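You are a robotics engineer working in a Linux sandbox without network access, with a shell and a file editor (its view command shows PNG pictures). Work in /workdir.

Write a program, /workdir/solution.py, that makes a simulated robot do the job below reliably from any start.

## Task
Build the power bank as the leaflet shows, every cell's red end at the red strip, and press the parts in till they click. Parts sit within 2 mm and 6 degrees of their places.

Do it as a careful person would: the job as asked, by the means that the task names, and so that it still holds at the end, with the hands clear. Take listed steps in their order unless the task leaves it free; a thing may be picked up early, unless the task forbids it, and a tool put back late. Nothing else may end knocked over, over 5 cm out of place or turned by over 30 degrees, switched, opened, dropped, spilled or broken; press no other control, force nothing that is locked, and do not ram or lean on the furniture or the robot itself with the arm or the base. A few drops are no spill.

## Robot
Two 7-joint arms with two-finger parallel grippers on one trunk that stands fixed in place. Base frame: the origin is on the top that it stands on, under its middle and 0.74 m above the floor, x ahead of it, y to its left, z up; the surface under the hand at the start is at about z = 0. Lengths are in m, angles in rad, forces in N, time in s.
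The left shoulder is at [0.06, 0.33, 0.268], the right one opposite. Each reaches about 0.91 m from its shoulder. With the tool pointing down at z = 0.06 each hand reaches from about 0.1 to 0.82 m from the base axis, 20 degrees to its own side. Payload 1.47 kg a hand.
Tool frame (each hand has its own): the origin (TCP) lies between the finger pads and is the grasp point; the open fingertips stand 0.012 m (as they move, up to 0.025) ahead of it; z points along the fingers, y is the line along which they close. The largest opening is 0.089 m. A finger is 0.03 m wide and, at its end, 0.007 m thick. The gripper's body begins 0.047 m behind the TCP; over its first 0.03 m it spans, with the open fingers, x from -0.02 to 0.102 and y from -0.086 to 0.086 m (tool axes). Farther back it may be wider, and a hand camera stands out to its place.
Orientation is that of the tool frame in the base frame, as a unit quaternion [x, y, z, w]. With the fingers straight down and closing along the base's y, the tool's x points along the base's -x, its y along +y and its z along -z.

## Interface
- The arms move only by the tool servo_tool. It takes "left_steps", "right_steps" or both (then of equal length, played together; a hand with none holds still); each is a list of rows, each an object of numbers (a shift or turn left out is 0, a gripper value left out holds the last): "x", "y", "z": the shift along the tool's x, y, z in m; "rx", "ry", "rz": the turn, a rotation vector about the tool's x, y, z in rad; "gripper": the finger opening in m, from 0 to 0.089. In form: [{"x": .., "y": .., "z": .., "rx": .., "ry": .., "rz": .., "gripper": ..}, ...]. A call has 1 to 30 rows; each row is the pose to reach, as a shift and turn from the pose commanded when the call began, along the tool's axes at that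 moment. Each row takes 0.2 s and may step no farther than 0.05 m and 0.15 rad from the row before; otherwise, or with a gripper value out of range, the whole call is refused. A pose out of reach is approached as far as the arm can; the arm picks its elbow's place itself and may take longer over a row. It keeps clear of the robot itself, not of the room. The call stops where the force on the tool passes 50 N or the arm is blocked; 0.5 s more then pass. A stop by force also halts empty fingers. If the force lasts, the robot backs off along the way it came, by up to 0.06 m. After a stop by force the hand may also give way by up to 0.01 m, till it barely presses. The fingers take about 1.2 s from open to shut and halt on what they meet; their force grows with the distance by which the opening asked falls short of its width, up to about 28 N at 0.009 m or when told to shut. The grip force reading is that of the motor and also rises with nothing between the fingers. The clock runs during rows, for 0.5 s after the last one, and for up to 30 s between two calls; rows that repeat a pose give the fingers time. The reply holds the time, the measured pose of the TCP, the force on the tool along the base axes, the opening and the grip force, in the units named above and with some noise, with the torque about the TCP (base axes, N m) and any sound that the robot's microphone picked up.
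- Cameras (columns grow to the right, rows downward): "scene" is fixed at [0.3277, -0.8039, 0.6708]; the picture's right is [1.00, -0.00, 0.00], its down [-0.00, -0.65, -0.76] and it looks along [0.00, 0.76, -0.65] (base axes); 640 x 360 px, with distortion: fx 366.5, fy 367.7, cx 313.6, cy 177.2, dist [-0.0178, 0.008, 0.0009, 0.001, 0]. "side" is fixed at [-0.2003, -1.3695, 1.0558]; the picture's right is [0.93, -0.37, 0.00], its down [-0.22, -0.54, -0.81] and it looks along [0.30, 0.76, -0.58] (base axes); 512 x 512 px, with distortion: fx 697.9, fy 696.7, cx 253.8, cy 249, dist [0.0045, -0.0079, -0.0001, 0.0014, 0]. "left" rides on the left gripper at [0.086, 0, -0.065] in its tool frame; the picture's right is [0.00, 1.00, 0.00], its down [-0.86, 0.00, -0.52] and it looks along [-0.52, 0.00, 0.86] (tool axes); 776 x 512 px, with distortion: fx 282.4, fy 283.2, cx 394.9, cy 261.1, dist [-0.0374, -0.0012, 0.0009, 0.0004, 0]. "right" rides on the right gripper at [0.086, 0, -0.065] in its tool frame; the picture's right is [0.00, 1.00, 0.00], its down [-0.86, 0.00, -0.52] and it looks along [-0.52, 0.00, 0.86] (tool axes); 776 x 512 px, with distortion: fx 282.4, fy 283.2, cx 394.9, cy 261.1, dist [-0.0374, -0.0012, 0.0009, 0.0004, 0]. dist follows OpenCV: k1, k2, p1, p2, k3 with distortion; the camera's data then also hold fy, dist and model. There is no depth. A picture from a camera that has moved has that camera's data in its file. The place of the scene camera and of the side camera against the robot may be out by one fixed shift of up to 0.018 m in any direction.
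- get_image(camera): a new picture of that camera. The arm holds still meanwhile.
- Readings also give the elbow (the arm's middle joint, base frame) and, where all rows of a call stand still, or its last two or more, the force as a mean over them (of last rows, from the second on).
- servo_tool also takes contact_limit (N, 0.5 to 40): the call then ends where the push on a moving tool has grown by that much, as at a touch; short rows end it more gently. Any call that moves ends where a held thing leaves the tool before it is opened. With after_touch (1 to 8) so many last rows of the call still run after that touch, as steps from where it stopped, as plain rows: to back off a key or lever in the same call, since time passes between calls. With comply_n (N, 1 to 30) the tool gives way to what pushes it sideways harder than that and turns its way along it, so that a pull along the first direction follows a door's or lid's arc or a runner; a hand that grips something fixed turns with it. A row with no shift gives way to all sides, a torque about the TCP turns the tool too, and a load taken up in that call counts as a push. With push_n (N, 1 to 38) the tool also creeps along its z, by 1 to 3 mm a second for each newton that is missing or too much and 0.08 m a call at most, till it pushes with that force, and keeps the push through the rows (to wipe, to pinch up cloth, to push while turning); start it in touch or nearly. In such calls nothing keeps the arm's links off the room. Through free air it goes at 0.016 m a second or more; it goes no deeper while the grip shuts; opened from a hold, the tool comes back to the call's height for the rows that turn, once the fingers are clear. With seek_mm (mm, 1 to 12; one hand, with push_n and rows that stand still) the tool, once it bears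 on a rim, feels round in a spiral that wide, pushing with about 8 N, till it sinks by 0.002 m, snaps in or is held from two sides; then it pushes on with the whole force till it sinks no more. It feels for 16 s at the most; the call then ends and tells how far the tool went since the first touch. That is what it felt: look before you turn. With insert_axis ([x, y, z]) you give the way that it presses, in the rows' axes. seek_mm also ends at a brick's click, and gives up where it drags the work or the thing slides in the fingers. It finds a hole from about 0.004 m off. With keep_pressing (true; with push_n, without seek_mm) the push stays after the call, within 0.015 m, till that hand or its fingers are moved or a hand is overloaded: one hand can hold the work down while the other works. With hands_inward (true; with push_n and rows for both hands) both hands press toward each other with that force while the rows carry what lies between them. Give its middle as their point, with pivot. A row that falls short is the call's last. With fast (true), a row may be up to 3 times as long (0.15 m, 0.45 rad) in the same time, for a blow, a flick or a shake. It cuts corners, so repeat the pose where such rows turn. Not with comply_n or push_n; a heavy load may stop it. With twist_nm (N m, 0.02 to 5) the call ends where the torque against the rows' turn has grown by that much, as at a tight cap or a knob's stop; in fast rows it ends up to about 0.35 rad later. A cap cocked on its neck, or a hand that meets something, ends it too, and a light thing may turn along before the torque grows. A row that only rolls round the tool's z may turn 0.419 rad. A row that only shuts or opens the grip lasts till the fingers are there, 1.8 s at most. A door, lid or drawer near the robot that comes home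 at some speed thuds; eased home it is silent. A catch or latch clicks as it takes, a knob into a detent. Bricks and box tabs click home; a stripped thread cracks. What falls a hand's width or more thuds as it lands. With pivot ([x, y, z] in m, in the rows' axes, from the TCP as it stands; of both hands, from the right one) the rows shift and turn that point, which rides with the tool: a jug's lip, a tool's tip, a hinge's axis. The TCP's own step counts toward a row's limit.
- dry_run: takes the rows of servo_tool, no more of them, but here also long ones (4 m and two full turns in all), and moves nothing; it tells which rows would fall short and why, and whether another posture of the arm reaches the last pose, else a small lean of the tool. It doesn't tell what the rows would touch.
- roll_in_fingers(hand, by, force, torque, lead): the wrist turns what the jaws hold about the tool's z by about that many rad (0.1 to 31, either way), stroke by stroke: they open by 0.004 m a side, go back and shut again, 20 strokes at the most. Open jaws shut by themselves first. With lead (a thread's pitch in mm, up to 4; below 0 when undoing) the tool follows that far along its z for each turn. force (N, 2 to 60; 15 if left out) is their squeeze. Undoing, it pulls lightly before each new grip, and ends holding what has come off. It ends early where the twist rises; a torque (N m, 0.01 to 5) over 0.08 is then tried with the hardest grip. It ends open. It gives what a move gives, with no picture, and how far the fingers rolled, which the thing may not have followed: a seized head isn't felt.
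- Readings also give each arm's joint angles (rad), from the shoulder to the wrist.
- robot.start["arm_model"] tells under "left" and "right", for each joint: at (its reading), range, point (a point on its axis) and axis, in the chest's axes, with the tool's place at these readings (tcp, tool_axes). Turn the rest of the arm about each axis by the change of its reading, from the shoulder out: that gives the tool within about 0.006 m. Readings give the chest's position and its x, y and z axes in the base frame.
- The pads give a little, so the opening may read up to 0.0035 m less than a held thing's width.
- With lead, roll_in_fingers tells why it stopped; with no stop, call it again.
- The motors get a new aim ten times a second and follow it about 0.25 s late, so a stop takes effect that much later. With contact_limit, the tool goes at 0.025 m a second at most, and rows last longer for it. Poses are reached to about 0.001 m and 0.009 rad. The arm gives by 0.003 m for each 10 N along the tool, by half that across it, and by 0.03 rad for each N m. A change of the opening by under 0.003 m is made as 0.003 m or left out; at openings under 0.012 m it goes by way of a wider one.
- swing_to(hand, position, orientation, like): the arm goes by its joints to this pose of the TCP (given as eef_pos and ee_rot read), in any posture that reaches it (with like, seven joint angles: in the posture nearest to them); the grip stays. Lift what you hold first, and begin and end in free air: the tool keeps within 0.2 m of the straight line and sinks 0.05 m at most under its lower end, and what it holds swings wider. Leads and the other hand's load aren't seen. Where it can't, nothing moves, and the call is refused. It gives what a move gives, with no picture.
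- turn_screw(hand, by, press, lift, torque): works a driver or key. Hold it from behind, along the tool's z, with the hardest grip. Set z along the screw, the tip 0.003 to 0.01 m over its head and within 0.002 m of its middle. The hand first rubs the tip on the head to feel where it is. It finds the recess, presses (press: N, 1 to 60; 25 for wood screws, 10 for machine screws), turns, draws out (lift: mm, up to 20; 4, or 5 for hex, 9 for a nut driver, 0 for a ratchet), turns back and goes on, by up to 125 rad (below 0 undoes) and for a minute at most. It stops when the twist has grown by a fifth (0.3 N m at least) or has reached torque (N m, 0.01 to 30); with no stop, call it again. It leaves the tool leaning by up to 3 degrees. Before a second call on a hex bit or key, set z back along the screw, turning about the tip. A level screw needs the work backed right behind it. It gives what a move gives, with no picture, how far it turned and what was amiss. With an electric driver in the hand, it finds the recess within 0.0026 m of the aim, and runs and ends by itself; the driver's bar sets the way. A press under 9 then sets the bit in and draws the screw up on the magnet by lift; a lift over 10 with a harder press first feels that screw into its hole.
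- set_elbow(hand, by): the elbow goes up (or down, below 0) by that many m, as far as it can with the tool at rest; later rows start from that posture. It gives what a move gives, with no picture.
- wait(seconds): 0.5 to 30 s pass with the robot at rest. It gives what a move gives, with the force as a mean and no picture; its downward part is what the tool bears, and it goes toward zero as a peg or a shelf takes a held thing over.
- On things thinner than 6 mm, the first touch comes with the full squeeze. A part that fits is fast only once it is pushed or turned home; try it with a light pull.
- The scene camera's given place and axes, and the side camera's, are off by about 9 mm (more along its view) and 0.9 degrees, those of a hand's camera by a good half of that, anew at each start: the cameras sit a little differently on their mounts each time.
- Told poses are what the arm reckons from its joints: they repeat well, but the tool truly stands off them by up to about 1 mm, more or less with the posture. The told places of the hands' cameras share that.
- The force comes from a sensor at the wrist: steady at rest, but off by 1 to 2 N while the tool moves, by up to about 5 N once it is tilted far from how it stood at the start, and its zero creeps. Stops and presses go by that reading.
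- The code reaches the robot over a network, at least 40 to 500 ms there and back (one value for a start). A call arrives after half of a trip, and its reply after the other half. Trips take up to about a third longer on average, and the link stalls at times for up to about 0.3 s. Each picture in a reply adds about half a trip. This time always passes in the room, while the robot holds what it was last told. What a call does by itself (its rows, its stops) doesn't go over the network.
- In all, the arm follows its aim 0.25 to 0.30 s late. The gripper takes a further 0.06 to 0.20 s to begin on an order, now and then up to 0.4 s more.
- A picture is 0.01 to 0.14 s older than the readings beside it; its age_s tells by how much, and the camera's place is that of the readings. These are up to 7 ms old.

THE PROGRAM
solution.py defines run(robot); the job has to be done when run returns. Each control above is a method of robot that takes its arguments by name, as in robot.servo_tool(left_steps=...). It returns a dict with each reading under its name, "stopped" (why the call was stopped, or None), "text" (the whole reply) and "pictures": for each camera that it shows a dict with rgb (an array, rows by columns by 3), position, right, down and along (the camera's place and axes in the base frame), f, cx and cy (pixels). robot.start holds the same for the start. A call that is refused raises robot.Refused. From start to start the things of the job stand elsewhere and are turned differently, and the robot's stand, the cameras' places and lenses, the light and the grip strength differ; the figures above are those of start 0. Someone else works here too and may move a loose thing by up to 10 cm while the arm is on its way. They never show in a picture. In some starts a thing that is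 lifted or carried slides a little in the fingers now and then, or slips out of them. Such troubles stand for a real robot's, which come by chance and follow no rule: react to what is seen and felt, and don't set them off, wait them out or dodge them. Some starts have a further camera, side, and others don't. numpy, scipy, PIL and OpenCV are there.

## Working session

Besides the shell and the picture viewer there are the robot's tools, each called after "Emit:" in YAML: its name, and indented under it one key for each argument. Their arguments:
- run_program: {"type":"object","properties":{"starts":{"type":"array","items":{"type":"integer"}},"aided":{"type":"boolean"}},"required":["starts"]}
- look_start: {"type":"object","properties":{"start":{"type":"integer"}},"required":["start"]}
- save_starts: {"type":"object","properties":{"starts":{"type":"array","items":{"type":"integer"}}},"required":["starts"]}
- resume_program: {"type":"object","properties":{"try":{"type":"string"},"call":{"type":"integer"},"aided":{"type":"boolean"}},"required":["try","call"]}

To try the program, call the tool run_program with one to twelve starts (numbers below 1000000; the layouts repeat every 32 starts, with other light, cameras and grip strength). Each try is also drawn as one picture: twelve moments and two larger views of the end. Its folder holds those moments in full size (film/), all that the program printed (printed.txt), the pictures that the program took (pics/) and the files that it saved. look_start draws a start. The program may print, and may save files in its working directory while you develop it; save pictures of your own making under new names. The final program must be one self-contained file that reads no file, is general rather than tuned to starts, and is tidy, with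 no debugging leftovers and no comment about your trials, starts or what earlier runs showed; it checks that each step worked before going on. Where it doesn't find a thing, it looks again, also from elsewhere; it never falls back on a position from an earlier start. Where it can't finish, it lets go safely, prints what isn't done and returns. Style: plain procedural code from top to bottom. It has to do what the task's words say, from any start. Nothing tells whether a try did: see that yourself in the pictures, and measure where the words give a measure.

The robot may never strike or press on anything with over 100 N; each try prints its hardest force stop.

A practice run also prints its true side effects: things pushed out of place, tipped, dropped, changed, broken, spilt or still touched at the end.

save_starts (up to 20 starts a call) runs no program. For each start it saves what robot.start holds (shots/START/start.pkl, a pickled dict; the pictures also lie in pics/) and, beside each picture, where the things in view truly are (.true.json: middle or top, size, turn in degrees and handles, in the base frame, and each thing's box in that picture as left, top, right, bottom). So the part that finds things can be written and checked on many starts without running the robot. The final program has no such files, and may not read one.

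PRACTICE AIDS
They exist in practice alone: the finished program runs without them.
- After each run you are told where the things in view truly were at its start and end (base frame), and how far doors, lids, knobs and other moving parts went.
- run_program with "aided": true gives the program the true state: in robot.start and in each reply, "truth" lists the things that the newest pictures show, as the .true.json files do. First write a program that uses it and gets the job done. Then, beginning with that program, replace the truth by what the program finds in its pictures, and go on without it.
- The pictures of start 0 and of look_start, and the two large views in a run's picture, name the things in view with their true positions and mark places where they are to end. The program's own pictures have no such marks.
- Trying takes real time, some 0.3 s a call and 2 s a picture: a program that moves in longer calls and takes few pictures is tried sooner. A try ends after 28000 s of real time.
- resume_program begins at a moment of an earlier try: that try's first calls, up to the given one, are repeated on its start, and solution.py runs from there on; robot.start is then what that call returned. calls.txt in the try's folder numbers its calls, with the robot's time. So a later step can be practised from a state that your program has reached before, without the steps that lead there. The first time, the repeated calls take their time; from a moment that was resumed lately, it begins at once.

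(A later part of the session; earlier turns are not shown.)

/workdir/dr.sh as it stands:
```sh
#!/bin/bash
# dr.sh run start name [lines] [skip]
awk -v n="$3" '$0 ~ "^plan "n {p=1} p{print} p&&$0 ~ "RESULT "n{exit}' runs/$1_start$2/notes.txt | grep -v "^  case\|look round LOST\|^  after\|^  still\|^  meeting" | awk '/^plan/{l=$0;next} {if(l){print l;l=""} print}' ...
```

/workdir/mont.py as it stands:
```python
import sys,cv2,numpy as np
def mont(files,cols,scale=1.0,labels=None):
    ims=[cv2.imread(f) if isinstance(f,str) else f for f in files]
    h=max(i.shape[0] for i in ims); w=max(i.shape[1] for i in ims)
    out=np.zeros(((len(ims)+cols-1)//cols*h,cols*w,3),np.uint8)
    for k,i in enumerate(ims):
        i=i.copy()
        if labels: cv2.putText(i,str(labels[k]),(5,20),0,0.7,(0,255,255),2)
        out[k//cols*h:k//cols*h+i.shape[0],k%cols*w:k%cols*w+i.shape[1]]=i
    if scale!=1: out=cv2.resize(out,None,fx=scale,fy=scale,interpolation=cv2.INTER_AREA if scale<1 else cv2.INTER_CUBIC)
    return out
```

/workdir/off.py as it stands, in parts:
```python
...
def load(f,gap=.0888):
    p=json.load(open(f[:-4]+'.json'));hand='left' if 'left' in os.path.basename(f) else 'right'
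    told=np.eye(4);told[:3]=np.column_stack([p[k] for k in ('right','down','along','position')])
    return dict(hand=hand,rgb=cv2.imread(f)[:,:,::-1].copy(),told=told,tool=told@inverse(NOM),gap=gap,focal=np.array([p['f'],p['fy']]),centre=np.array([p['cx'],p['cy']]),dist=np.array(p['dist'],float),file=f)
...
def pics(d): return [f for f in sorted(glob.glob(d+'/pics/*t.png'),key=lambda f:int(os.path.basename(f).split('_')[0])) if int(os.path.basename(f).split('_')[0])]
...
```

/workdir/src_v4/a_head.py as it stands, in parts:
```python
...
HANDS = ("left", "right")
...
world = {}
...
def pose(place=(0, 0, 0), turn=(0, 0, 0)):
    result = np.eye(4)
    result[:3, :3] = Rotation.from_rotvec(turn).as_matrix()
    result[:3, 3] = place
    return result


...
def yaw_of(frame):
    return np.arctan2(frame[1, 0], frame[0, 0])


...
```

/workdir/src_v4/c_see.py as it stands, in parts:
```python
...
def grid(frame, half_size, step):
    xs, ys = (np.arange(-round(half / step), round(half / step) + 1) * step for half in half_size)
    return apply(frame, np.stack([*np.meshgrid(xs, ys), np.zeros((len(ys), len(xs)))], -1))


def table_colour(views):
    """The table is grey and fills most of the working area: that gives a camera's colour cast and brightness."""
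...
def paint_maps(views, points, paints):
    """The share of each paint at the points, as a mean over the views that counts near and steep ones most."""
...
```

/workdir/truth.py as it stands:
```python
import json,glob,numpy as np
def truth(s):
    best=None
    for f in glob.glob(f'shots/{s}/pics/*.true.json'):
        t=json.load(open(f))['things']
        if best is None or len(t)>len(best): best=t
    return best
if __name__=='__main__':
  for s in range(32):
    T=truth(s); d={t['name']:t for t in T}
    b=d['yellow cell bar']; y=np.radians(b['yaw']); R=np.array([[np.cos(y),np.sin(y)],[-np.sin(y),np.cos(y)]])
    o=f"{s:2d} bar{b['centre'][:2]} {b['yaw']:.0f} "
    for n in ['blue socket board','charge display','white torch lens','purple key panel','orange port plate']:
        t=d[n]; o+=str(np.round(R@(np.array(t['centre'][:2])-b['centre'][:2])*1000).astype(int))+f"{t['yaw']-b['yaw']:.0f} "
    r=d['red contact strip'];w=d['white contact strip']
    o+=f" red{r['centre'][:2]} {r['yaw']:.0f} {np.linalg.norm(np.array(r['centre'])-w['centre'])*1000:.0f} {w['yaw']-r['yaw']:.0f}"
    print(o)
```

View /workdir/v/m1.png

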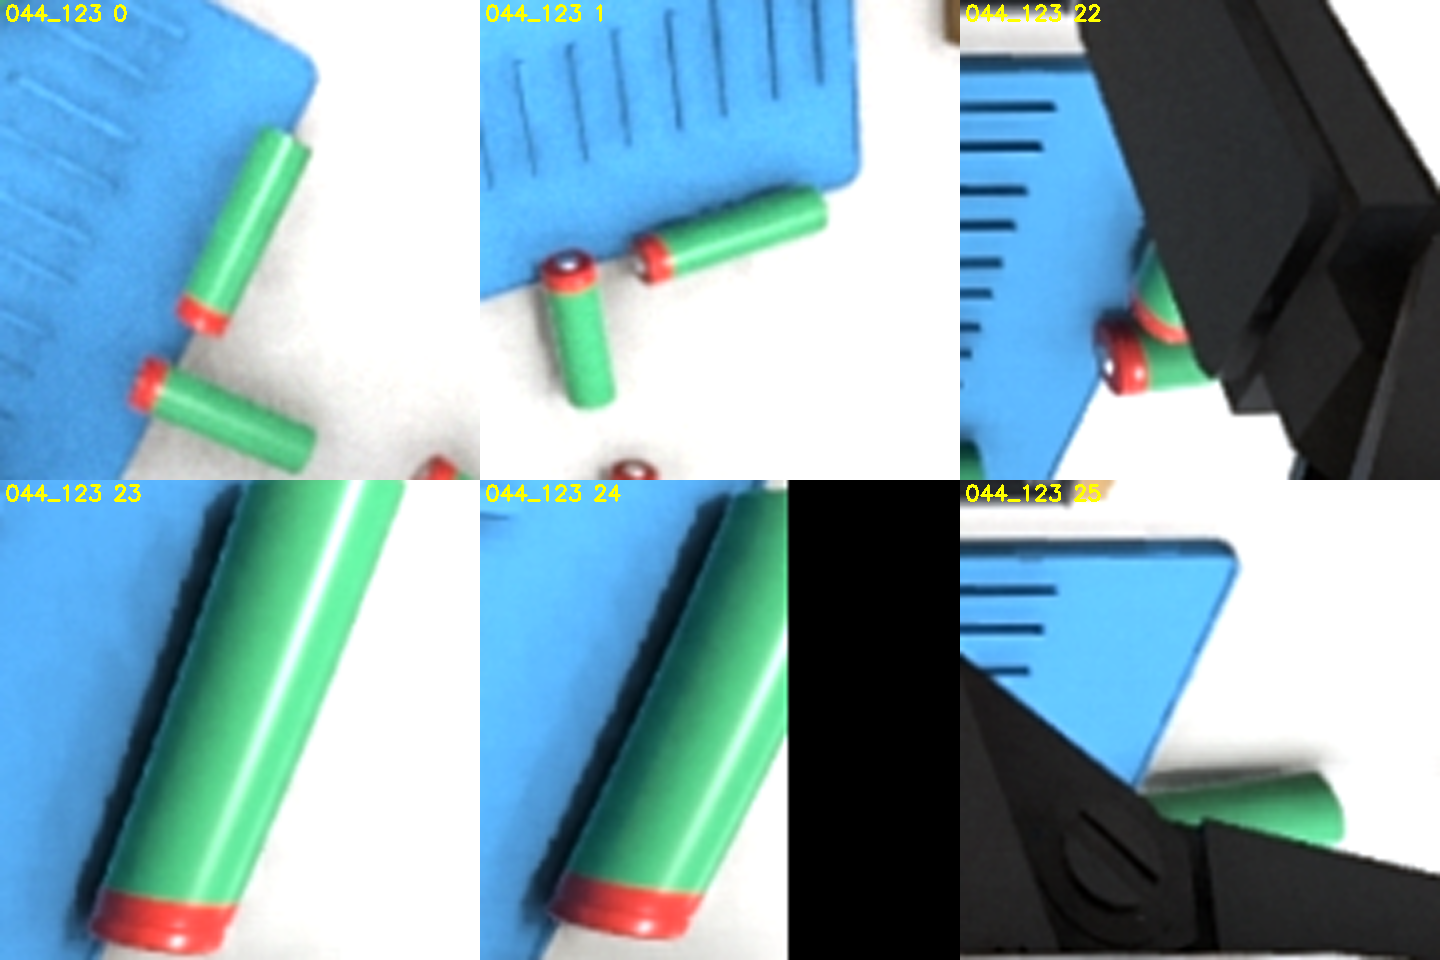

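```bash
cd /workdir && awk '$1=="mv" && $2>=748 && $2<=760' runs/044_start124/log.txt | sed 's/miss \[[^]]*\]//;s/hardest press[^|]*|//;s/  */ /g;s/ q .*//' | cut -c1-200; grep -h "hardest" runs/044_start124/log.txt | tail -1 | cut -c1-300; grep -n "force on the tool\|74 N" runs/044_start124/log.txt | head -3 | cut -c1-400;  ./dr.sh 044 120 bar 45; ./dr.sh 044 126 bar 50
```

```text
 mv 748 r t1397 at [ 351.3 -340.4 130.5] F [-0.2 0.2 -0.5] op 29.9 stops so far: 1
 mv 749 r t1398 at [ 351. -340.8 90.5] F [-0.1 0. -0.3] op 29.9 stops so far: 1
 mv 750 r t1401 at [ 350.6 -340.8 46. ] F [-0.3 0. -0.4] op 29.9 {'contact_limit': 4} stops so far: 1
 mv 751 r t1402 at [ 352.3 -340.8 46.6] F [ 2.5 -0.2 -0.4] op 16.1 stops so far: 1
 mv 752 r t1404 at [ 350.9 -340.5 76. ] F [-0.3 -0.1 -2.2] op 15.6 stops so far: 1
 mv 753 r t1405 at [ 350.8 -340.5 86.9] F [-0.2 0. -1.7] op 15.6 stops so far: 1
 mv 755 r t1407 at [ 351.1 -331.9 92.6] F [-0.5 -3.2 -0.9] op 16.1 STOP stops so far: 2, the hardest at 52 N
 mv 757 r t1408 at [ 419.2 -377.1 87.1] F [-0.1 0.3 -0.7] op 0.0 STOP stops so far: 2, the hardest at 52 N
 mv 758 r t1409 at [ 418.8 -377. 109.9] F [ 0. -0.1 -0.8] op 0.0 stops so far: 2, the hardest at 52 N
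 mv 760 r t1416 at [ 395.9 -380.4 118.9] F [ 0.2 -0.3 -0.4] op 88.3 stops so far: 2, the hardest at 52 N
 mv 1709 r t3001 at [ 184.7 -113.2   65.9] miss [ 0.2 -0.2  0.3  0.3 -0.6  2.5] F [-0.7 -0.5 -1. ] op 2.8   hardest press of base, trunk or arm so far: 51 N | stops so far: 3, the hardest at 74 N q 0.6 -0.5 0.6 3.0 0.5 0.6 0.7
798:!! 755 right hardest press of base, trunk or arm so far: 51 N | stops so far: 2, the hardest at 52 N stopped in row 4 (right hand): the force on the tool passed its limit at 52 N (the readings are from after the stop); the commanded pose is now the measured one
944: mv 900 r t1691 at [ 354.5 -320.6   92.6] miss [  126.5  -184.2     6.2   -30.2   -34.5 -1338. ] F [-0.1 -4.2 -0.8] op 18.4  STOP heard: pop | hardest press of base, trunk or arm so far: 51 N | stops so far: 3, the hardest at 74 N q -0.9 -0.7 1.1 2.8 0.8 0.9 0.8
945:!! 900 right heard: pop | hardest press of base, trunk or arm so far: 51 N | stops so far: 3, the hardest at 74 N stopped in row 5 (right hand): the force on the tool passed its limit at 74 N (the readings are from after the stop); the commanded pose is now the measured one
plan 1312 t2464 left cost 20.7 w18 room 30.3 gap 30 p0 [232.5 -36.7 17. ] r405 tw2.4
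 close 0.035 [232.8 -32.7 16. ] 74 s1.00 true [-1.4 0.4 1.5] 0 tilt 0;
plan 1319 t2473 left cost 20.2 w18 room 30.1 gap 30 p0 [232.8 -32.7 16. ] r402 tw2.4
 short [-0.3 0.2 0.1] False
DROPPED bar u 0.5 [325.8 123.6 81.6]
 loc s0.95 [325.7 125. 31.3] yaw -98 tilt 5 true [325., 124., 31.]), -98.0, 5) view 206
plan 1349 t2529 left cost 0.2 w18 room 16.9 gap 30 p0 [325.7 124.9 32.8] r336 tw2.1
 short [-0.1 0.4 0.2] False
!! 1359 left  8 (left hand): the held thing left the tool
 loc s0.95 [312.8 299.3 37.3] yaw -90 tilt 12 true [312., 298., 37.]), -90.0, 16) view 211
plan 1376 t2581 left cost 10.3 w18 room -1.4 gap 26 p0 [313.1 299.3 38.8] r254 tw1.7
 drag [-62. 0. 0.] touch -1.5
!! 1401 left left hand out of reach, approached as far as the arm can: row 1 (row 1: the arm would meet the robot's body; sho
 loc s0.93 [307.2 299.2 37.6] yaw -90 tilt 161 true [307., 298., 38.]), -90.0, 19) view 216
plan 1426 t2672 left cost 16.5 w18 room -2.7 gap 26 p1 [306.7 299.2 39. ] r250 tw1.7
 short [ 0.3 -0.2 3.1] True
 MISSED op 26.0
 loc s0.94 [307. 299.1 37.6] yaw -90 tilt 16 true [307., 298., 38.]), -90.0, 19) view 222
plan 1454 t2743 left cost 18.5 w18 room -0.4 gap 26 p1 FETCH z-1.0 [306.6 299.1 39. ] r277 tw2.1
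 short [-0.7 0.1 0.7] True
 MISSED op 0.0
 loc s0.91 [310.8 298.3 37.7] yaw -93 tilt 11 true [310., 297., 38.]), -93.0, 15) view 227
plan 1484 t2800 left cost 7.7 w18 room -0.8 gap 26 p0 [311.1 298.3 39.2] r253 tw1.6
 drag [-61.9 2.9 0. ] touch -2.6
 loc s0.91 [306. 298.4 37.2] yaw -91 tilt 12 true [306., 298., 37.]), -91.0, 15) view 233
plan 1526 t2881 left cost 15.4 w18 room -0.4 gap 30 p1 FETCH z-1.0 [305.7 298.4 38.7] r257 tw1.9
 short [0. 0.1 0. ] True
!! 1532 left stops so far: 2  1 (left hand): the held thing left the tool
 MISSED op 0.0
 loc s0.89 [305.1 298. 36.3] yaw -92 tilt 1 true [305., 297., 36.]), -92.0, 1) view 238
 close 0 [305.1 297.9 36.7] -92 s1.00 true [ 0.9 -0.1 0.7] -0 tilt 1;
plan 1552 t2936 left cost 11.5 w18 room 1.6 gap 30 p0 FETCH z-1.0 [305.1 297.9 36.7] r262 tw1.9
 short [ 0. -0.7 -2.9] True
 set down [424.1 250.9 26. ]
 placed [424. 316.5 2. ]
plan 1568 t2964 left cost 20.2 w18 room 22.9 gap 30 p0 [424. 316.5 3. ] r364 tw1.6
 close 0.035 [424. 316.7 2.7] -90 s1.00 true [0.7 0. 0.8] -0 tilt 0;
plan 1574 t2968 left cost 20.2 w18 room 22.8 gap 30 p0 [424. 316.7 2.7] r364 tw1.6
 short [-0. -0. -1.1] True
 held [-0. 0.1 0.3 -0. 0.4 0.1] s1.00 op 18.1 true [ 0.8 -0.3 -0.9] -0 tilt 0
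 in above 1.0 [-0.9 -0. 2.4 0.1] [ 0.7 0.1 -0.7] call 1587
 press bar True proud 0.8
 push 14 1 60.5
RESULT bar True call 1598 t3001
plan 877 t1446 right cost 21.0 w18 room 29.8 gap 30 p1 [ 257.5 -435.5 17. ] r224 tw-1.2
 close 0.035 [ 254.7 -439.3 15.6] 84 s1.00 true [ 1.3 -0.2 1.9] 0 tilt 0;
plan 884 t1454 right cost 20.4 w18 room 31.5 gap 30 p1 [ 254.7 -439.3 15.6] r223 tw-1.2
 short [-0.3 0.3 -0. ] False
!! 897 right heard: thud None
DROPPED bar u 0.9 [ 340.8 -159.7 130.2]
 loc s0.95 [ 401.4 -155.5 0.8] yaw -97 tilt 179 true [ 401., -155., 2.]), -97.0, 180) view 138
 close 0 [ 401.3 -155.4 1.6] -97 s0.98 true [-0.4 -0.4 1.9] -0 tilt 180;
plan 920 t1514 right cost 3.4 w18 room 1.1 gap 26 p0 [ 401.3 -155.4 1.6] r383 tw1.0
 short [-0.3 -0.2 3.5] True
 MISSED op 26.0
 loc s0.95 [ 401.1 -155.5 1.1] yaw -97 tilt 0 true [ 401., -155., 2.]), -97.0, 180) view 144
 close 0 [ 401.1 -155.4 1.9] -97 s0.99 true [-0.3 -0.1 1.6] -0 tilt 180;
plan 944 t1557 right cost 10.3 w18 room 3.6 gap 30 p0 FETCH z-1.0 [ 401.1 -155.4 1.9] r409 tw0.9
 short [ 0.1 -0.1 3.4] True
 MISSED op 30.1
 loc s0.95 [ 401.1 -155.6 1.2] yaw -97 tilt 180 true [ 401., -155., 2.]), -97.0, 180) view 149
 close 0 [ 401.1 -155.4 1.9] -97 s0.99 true [-0.4 -0.1 1.6] -0 tilt 180;
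plan 967 t1598 right cost 10.8 w18 room 6.0 gap 30 p0 FETCH z-1.0 [ 401.1 -155.4 1.9] r424 tw0.8
 drag [ 7.9 -1. 0. ] touch 1.6
 loc s0.95 [ 409.4 -156.2 0.8] yaw -97 tilt 0 true [ 409., -156., 2.]), -97.0, 180) view 154
 close 0 [ 409.5 -156. 1.8] -97 s1.00 true [ 0.1 -0.5 1.7] -0 tilt 180;
plan 993 t1643 right cost 0.9 w18 room 6.4 gap 30 p0 [ 409.5 -156. 1.8] r390 tw1.0
 short [ 0.1 0.4 -0.7] True
 held [ 0.2 -0.2 -0.4 0. 0.6 -0. ] s1.00 op 18.0 true [ 0.2 -0.9 -1.4] 0 tilt 180
 in above 0.7 [-0.8 0.6 1.5 -0.1] [0.5 1. 1.3] call 1006
 press bar True proud 0.7
 push 14 0 61.3
 push 22 0 61.2
 push 30 0 60.7
 loc s0.96 [ 320.8 -101.7 35.1] yaw -90 tilt 1 true [ 320., -101., 35.]), -90.0, 180) view 161
 close 0 [ 320.8 -101.6 35.2] -90 s1.00 true [-0.6 -0.8 1.3] 0 tilt 180;
 press bar True proud 0.3
 push 14 0 60.9
 push 22 0 60.8
 push 30 0 60.6
plan 1046 t1718 right cost 14.5 w18 room -0.3 gap 30 p0 FETCH z1.0 [ 320.8 -101.6 32.2] r319 tw1.0
 short [ 0.2 -0.5 0.6] True
 short [-0.2 -0.2 0.1] False
 handover True op 0.018 0.018 F [ 0. 0.4 -1.4] [ 0.7 0.7 -0.3] call 1069
 set down [424. -84.6 21.9]
!! 1076 left  22 (left hand): the held thing left the tool
 loc s0.94 [410.6 -80.1 1.4] yaw -78 tilt 0 true [410., -80., 2.]), -78.0, 180) view 167
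 close 0 [410.6 -79.9 2.2] -78 s1.00 true [-0.1 -0.6 1.3] 0 tilt 180;
plan 1095 t1828 right cost 0.5 w18 room 6.5 gap 30 p0 [410.6 -79.9 2.2] r431 tw1.2
 short [ 0. -0.2 -0.5] True
 held [ 0.1 0.3 -0.6 -0. 0.9 -0. ] s1.00 op 18.0 true [-0.4 -0.5 -1.5] -0 tilt 180
 in above 0.1 [0.3 0. 0.7 0.1] [-0.3 0.2 1.8] call 1108
 press bar True proud 0.5
 push 14 0 61.1
```

```bash
cd /workdir && export OMP_NUM_THREADS=1; cat > t14.py <<'EOF'
from off import *
seen=set()
for d in sorted(glob.glob('runs/04[04]_*')+glob.glob('runs/03[789]_*'))[::-1]:
    L=int(d.split('start')[1])%32
    if L in seen or not os.path.exists(d+'/views.pkl'): continue
    seen.add(L);V=pickle.load(open(d+'/views.pkl','rb'));F=pics(d);n=next(i for i,v in enumerate(V) if v['loose'])
    for v,f in zip(V[:8],F): v['rgb']=cv2.imread(f)[:,:,::-1].copy()
    world['mount']={h:[v for v in V[:n+1] if v['hand']==h][-1]['mount'] for h in HANDS}
    world['table colour']={h:table_colour([v for v in V[:8] if v['hand']==h]) for h in HANDS}
    o=[]
    for name,P in V[n]['loose']:
        if name!='cell': continue
        sh=[]
        for side in(-1,1):
            pts=grid(P@pose((side*.016,0,-.01)),(.004,.024),.002);b,w=paint_maps(V[:8],pts,['blue','white']).mean((1,2));sh.append(b/(b+w+.02))
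        if abs(sh[0]-sh[1])>.45: o.append('%s %.0f: %.2f %.2f'%(P[:2,3]*1000,np.degrees(yaw_of(P)),*sorted(sh)))
    print(L,*o,sep=' | ')
EOF
python3 t14.py | sort -n
```

```text
0 | [274.  142.9] -102: 0.00 0.96
1
2 | [234.  275.6] -176: 0.00 0.73
3
4 | [238.  458.2] 102: 0.00 0.77
5
6
7
8
9
10
11
12
13 | [230.  404.8] -4: 0.00 0.97
14 | [298.  -48.2] 106: 0.00 0.88
15
16
17
18 | [400.   14.7] -98: 0.00 0.94
19
20
21
22
23
24
25
26 | [220.  220.7] -4: 0.00 0.96
27 | [222.   -3.5] 0: 0.00 0.98 | [300.  206.5] 135: 0.43 0.98
28
29
30
31
```

```bash
cd /workdir; ls src; wc src/*; cat mkd.sh mk.sh; cat src/a_head.py src/k_things.py
```

```text
a_head.py
b_arm.py
c_see.py
d_case.py
e_fit.py
e_loc.py
f_look.py
g_plan.py
h_work.py
k_things.py
t_data.py
t_drop.py
t_el.py
t_map.py
t_res.py
t_survey.py
t_sw.py
t_x.py
y_dbg.py
    78    273   1948 src/a_head.py
   219   1138   9328 src/b_arm.py
   155    967   7614 src/c_see.py
    71    583   4345 src/d_case.py
   103    811   6171 src/e_fit.py
   211   1612  12524 src/e_loc.py
   134    853   7097 src/f_look.py
   302   2429  18241 src/g_plan.py
   463   2662  22005 src/h_work.py
   141   1463   9426 src/k_things.py
    30    129   1786 src/t_data.py
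    39    109   2087 src/t_drop.py
    15    264   4535 src/t_el.py
    29    107   1689 src/t_map.py
    13    564   5976 src/t_res.py
    12     53    569 src/t_survey.py
    10     30    582 src/t_sw.py
    36    134   1935 src/t_x.py
    66    281   4770 src/y_dbg.py
  2127  14462 122628 total
#!/bin/bash
/workdir/mk.sh a_head.py k_things.py b_arm.py c_see.py d_case.py e_fit.py e_loc.py f_look.py g_plan.py h_work.py y_dbg.py "$@"
#!/bin/bash
cd /workdir/src && cat "$@" > ../solution.py && python3 -m py_compile ../solution.py && wc -l ../solution.py
"""Builds the power bank kit, guided by the two hand cameras.

Poses are 4 x 4 matrices in the base frame; lengths are in metres unless a name says mm.
"""
import itertools

import cv2
import numpy as np
from scipy.optimize import least_squares
from scipy.spatial.transform import Rotation

MM = 0.001
HANDS = ("left", "right")
SHOULDER = {"left": np.array([0.06, 0.33]), "right": np.array([0.06, -0.33])}
OUTER_SIDE = {"left": 1, "right": -1}
TRAVEL_HEIGHT = 0.11
CARRY_HEIGHT = 0.056
ATTEMPTS = 20

# What the program has learnt so far: readings, camera corrections, places of things.
world = {}


# ---------------------------------------------------------------- poses

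def wrap(angle):
    return (angle + np.pi) % (2 * np.pi) - np.pi


def pose(place=(0, 0, 0), turn=(0, 0, 0)):
    result = np.eye(4)
    result[:3, :3] = Rotation.from_rotvec(turn).as_matrix()
    result[:3, 3] = place
    return result


def flat(x, y, z, yaw):
    return pose((x, y, z), (0, 0, yaw))


def pointing_down(x, y, z, heading):
    """The tool with its fingers down and its camera toward the heading."""
    return flat(x, y, z, heading) @ np.diag([1.0, -1.0, -1.0, 1.0])


def raised(frame, by):
    return pose((0, 0, by)) @ frame


def yaw_of(frame):
    return np.arctan2(frame[1, 0], frame[0, 0])


def turn_of(frame):
    return Rotation.from_matrix(frame[:3, :3]).as_rotvec()


def apply(frame, points):
    return np.asarray(points, float) @ frame[:3, :3].T + frame[:3, 3]


def apply_each(frames, point):
    return frames[:, :3, :3] @ point + frames[:, :3, 3]


def inverse(frame):
    return np.linalg.inv(frame)


def corners(xs, ys, zs):
    return np.array([(x, y, z) for x in xs for y in ys for z in zs], float)


def distance(first, second):
    """How far apart two poses are; a turn counts as the way of a point 0.2 m from its axis."""
    return np.linalg.norm(np.r_[first[:3, 3] - second[:3, 3], 0.2 * turn_of(inverse(first) @ second)])


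# ---------------------------------------------------------------- the things

# Mixtures of red, green and blue in which a part stands out from what is round it.
TINTS = {"light": (1, 0, 0), "shade": (0, -1, 0), "red": (1, -1, 0), "orange": (1, 0, -1), "yellow": (0.5, 0.5, -1),
         "purple": (0.5, -1, 0.5), "green": (-0.3, 1, -0.7), "not orange": (-1, 0, 1)}
CELL_RADIUS = 9.2
ALONG_X, ALONG_Y = 0.0, np.pi / 2

# Each thing's frame lies in the middle of its top face (a cell's on its axis); all sizes are in mm.
#   half size, depth, peak: its extent round, below and above the frame;  heights: where the frame may lie at rest
#   top view: painted patches (paint, half size, centre), later ones on top, to be seen that far "below" the frame
#   rims: rectangles (tint, half size, centre) of its top face that hold more of the tint than their surroundings
#   body: painted boxes; the first gives its outline, later ones lie on top, the last has its most telling paint
#   least score, least likeness: how well its top view or its body has to match;  telling: extra weight of that paint
#   alike: how many of ALIKE_TURNS leave its shape the same;  contacts: the side, along y, that has to face the cells
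#   grips: (heading of the hand's camera, width, depth of the fingertips, height that they must keep in the case
#           or None where they don't fit into it, drawback)
#   holder: (half size, centre, top) of the stand that it comes on, alike on both sides
#   dip: how much it is tipped on its way in, so that one end finds its slot first
#   slack: how far it may stop short of where it is let go, and still be in its seat
THINGS = {
    "jig": {
        "half size": (126, 57), "heights": [13], "grain": 3, "least score": 0.2,
        "top view": [("wood", (126, 57), (0, 0)), ("dark", (110, 42), (0, 0))]},
    "cover": {
        "half size": (110, 42), "depth": 15.5, "peak": 21.5, "heights": [20], "grain": 3, "least score": 0.4,
        "top view": [("orange", (110, 42), (0, 0)), ("", (45, 10), (0, 0)), ("", (9, 13.5), (83.5, 0))],
        "rims": [("orange", (110, 42), (0, 0)), ("not orange", (8.9, 13.9), (83.5, 0))],
        "body": [("orange", (110, 42, 7.75), (0, 0, -7.75)), ("", (45, 16, 0), (0, 0, 0)), ("dark", (36, 7, 0), (0, 0, 21.5)),
                 ("not orange", (8, 13, 0), (83.5, 0, 0)), ("orange", (8, 13, 0), (-83.5, 0, 0))],
        "least likeness": 0.7, "grips": [(ALONG_X, 16, -7.5, 0, 0)], "slack": 2.8, "clicks": True},
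    "bar": {
        "half size": (88, 9), "depth": 3, "heights": [17, 5], "grain": 2.5, "least score": 0.45,
        "top view": [("yellow", (88, 9), (0, 0))], "rims": [("yellow", (88, 9), (0, 0))],
        "body": [("yellow", (88, 9, 1.5), (0, 0, -1.5))], "least likeness": 0.7, "alike": 4,
        "grips": [(ALONG_X, 18, 3.5, 34, 0)], "holder": ((65, 6), (0, 0), 14), "clicks": True},
    "cell": {
        "half size": (9.2, 32.5), "depth": 9.2, "peak": 8.7, "heights": [12], "grain": 2, "least score": 0.36,
        "top view": [("green", (9.2, 32.5), (0, 0)), ("red", (9.2, 4), (0, 28.5))],
        "body": [("green", (8.8, 32.5, 7), (0, 0, 0)), ("red", (8.8, 4, 7), (0, 28.5, 0)), ("green", (8.8, 24, 7), (0, -4, 0))],
        "least likeness": 0.66, "clicks": True,
        "grips": [(ALONG_X, 65, 3, 33.5, 0), (ALONG_Y, 18.4, 2, None, 0), (ALONG_Y, 18, -2.2, None, 2)]},
    "red strip": {
        "half size": (85, 2), "depth": 17, "heights": [21], "grain": 2, "least score": 0.2,
        "top view": [("red", (85, 2), (0, 0))], "rims": [("red", (85, 2), (0, 0))],
        "body": [("red", (85, 2, 8.5), (0, 0, -8.5))], "least likeness": 0.62, "alike": 4, "contacts": -1,
        "grips": [(ALONG_X, 4, 6, 30.5, 0)], "holder": ((5, 5.5), (83, 0), 10), "dip": 0.02},
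    "plate": {
        "half size": (1.5, 29), "depth": 19, "heights": [23], "grain": 2, "least score": 0.2,
        "top view": [("orange", (3, 29), (0, 0))], "below": 8, "rims": [("orange", (1.5, 29), (0, 0))],
        "body": [("orange", (1.5, 29, 9.5), (0, 0, -9.5)), ("not orange", (1.5, 5.5, 2.4), (0, 13, -12.3)),
                 ("not orange", (1.5, 5.5, 2.4), (0, -13, -12.3)), ("orange", (1.5, 29, 3), (0, 0, -3))],
        "least likeness": 0.68, "alike": 2, "grips": [(ALONG_Y, 3, 7, 31.5, 0)], "holder": ((5.5, 4), (0, 28), 10)},
    "key": {
        "half size": (10, 2), "depth": 19, "heights": [23], "grain": 1.5, "least score": 0.12,
        "top view": [("purple", (10, 3), (0, 0))], "below": 6, "rims": [("purple", (10, 2), (0, 0))],
        "body": [("purple", (10, 2, 9.5), (0, 0, -9.5))], "least likeness": 0.6, "alike": 8,
        "grips": [(ALONG_X, 4, 6, 31, 0)], "holder": ((4, 5.5), (9.5, 0), 10)},
    "board": {
        "half size": (14, 25), "depth": 8.5, "peak": 0.7, "heights": [22.5, 10], "grain": 1.5, "least score": 0.28,
        "top view": [("navy", (14, 25), (0, 0)), ("dark", (6, 16), (-7, 0)),
                     ("grey", (6.4, 6.5), (7.6, 12.9)), ("grey", (6.4, 6.5), (7.6, -12.9))],
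        "rims": [("light", (6.4, 6.5), (7.6, 12.9)), ("light", (6.4, 6.5), (7.6, -12.9))],
        "body": [("navy", (14, 25, 0.8), (0, 0, -7.7)), ("", (6, 19, 2), (-7, 0, -5)),
                 ("grey", (6.4, 6.5, 3.5), (7.6, 12.9, -3.5)), ("grey", (6.4, 6.5, 3.5), (7.6, -12.9, -3.5)),
                 ("navy", (14, 2, 0), (0, 23, -6.9))],
        "least likeness": 0.52, "grips": [(ALONG_X, 39, 4.5, 0, 0), (ALONG_Y, 28, 7.5, None, 1)],
        "holder": ((10, 20.5), (0, 0), 14), "slack": 2.3, "clicks": True},
    "display": {
        "half size": (9, 14), "depth": 8, "heights": [18, 10], "grain": 1.5, "least score": 0.3,
        "top view": [("grey", (9, 14), (0, 0)), ("dark", (7.5, 10.5), (0, 1.2)), ("green", (9, 2), (0, -12))],
        "rims": [("light", (9, 14), (0, 0)), ("shade", (7.5, 10.7), (0, 1.2)), ("green", (9, 2.3), (0, -11.8))],
        "body": [("grey", (9, 14, 4), (0, 0, -4)), ("dark", (7.5, 10.5, 0), (0, 1.2, 0)), ("green", (9, 2, 4), (0, -12, -4))],
        "least likeness": 0.62, "grips": [(ALONG_X, 28, 4.8, 0, 0), (ALONG_Y, 18, 4.8, None, 0)], "grip shift": 4,
        "holder": ((6, 10), (0, 0), 10), "slack": 1.6, "clicks": True},
    "white strip": {
        "half size": (85, 2), "depth": 17, "heights": [21], "grain": 2, "least score": 0.18,
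        "top view": [("white", (85, 2), (0, 0))], "rims": [("light", (85, 2), (0, 0))],
        "body": [("white", (85, 2, 8.5), (0, 0, -8.5))], "least likeness": 0.62, "alike": 4, "contacts": 1,
        "grips": [(ALONG_X, 4, 6, 30.5, 0)], "holder": ((5, 5.5), (83, 0), 10), "dip": 0.02},
    "lens": {
        "half size": (10, 2), "depth": 19, "heights": [23], "grain": 1.5, "least score": 0.3,
        "top view": [("white", (10, 2), (0, 0))], "rims": [("light", (10, 2), (0, 0))],
        "body": [("white", (10, 2, 9.5), (0, 0, -9.5)), ("", (5.5, 2, 5.5), (0, 0, -9.5)), ("yellow", (1.4, 2, 1.4), (0, 0, -9.5))],
        "least likeness": 0.63, "telling": 0.35, "alike": 8,
        "grips": [(ALONG_X, 4, 6, 31, 0)], "holder": ((4, 5.5), (9.5, 0), 10)},
}
ALIKE_TURNS = [pose(turn=(0, quarters * np.pi / 2, 0)) @ flat(0, 0, 0, yaw) for quarters in (0, 2, 1, -1) for yaw in (0, np.pi)]

# The leaflet's steps: each part with the place of its frame in the case's frame, in mm.
BAYS = [-93.0 + 21.4 * k for k in range(8)]
STEPS = ([("red strip", (-18.1, 35.1, 32)), ("white strip", (-18.1, -35.1, 32)), ("board", (86, 0, 23.5)),
          ("display", (84, 0, 32)), ("plate", (105, 0, 34)), ("lens", (86, -37.5, 34)), ("key", (86, 37.5, 34))]
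         + [("cell", (x, 0, 24)) for x in BAYS] + [("bar", (-18.1, 0, 36.5)), ("cover", (0, 0, 38.7))])

# The empty case in its jig, alike on both sides of its x axis: blocks (x from, x to, y from, y to, top) in mm.
CASE_BLOCKS = ([(-126, 126, 0, 57, 13), (-108, 108, 0, 40, 15), (-120, -92, 30, 51, 24), (92, 120, 30, 51, 24),
                (-108, 75, 37.5, 40, 30), (-108, -105, 0, 40, 30), (67.5, 70, 0, 40, 30), (-110, -104, 0, 13, 37),
                (66, 71, 0, 13, 37), (74, 78, 34, 41, 35), (94, 98, 34, 41, 35), (102, 108, 27, 32, 35)]
               + [(x + 9.7, x + 11.7, 0, 32, 25) for x in BAYS[:-1]])


def box_corners(name, place):
    thing = THINGS[name]
    x, y = thing["half size"]
    return apply(place, corners((-x, x), (-y, y), (-thing["depth"], CELL_RADIUS * (name == "cell"))) * MM)


def upright(place, within=0.07):
    return place[2, 2] > np.cos(within)


def turned(name, place, turn):
    """The part's pose after a turn about its middle."""
    middle = pose((0, 0, -THINGS[name]["depth"] / 2 * MM))
    return place @ middle @ turn @ inverse(middle)


def open_seats(name):
    seats = [pose(np.multiply(place, MM)) for part, place in STEPS if part == name]
    return [seat for seat in seats if not any(np.array_equal(seat, taken) for _, taken in world["built"])]


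def forget(part):
    world["loose"] = [other for other in world["loose"] if other is not part]


def to_leaflet(points):
    """How far the points are in front of where the leaflet may stand."""
    aside = np.abs(points[..., 1] - world["jig"][1][1, 3])
    return world["front"] + np.interp(aside, (0.15, 0.35), (0.085, 0.2)) - points[..., 0]


def on_bench(points, margin):
    return (np.abs(points[..., 1] - world["jig"][1][1, 3]) < 0.7 - margin) & (to_leaflet(points) > margin - 0.02)


def known_things():
    return world["loose"] + [(name, world["case"]["left"] @ seat) for name, seat in world["built"]]
```

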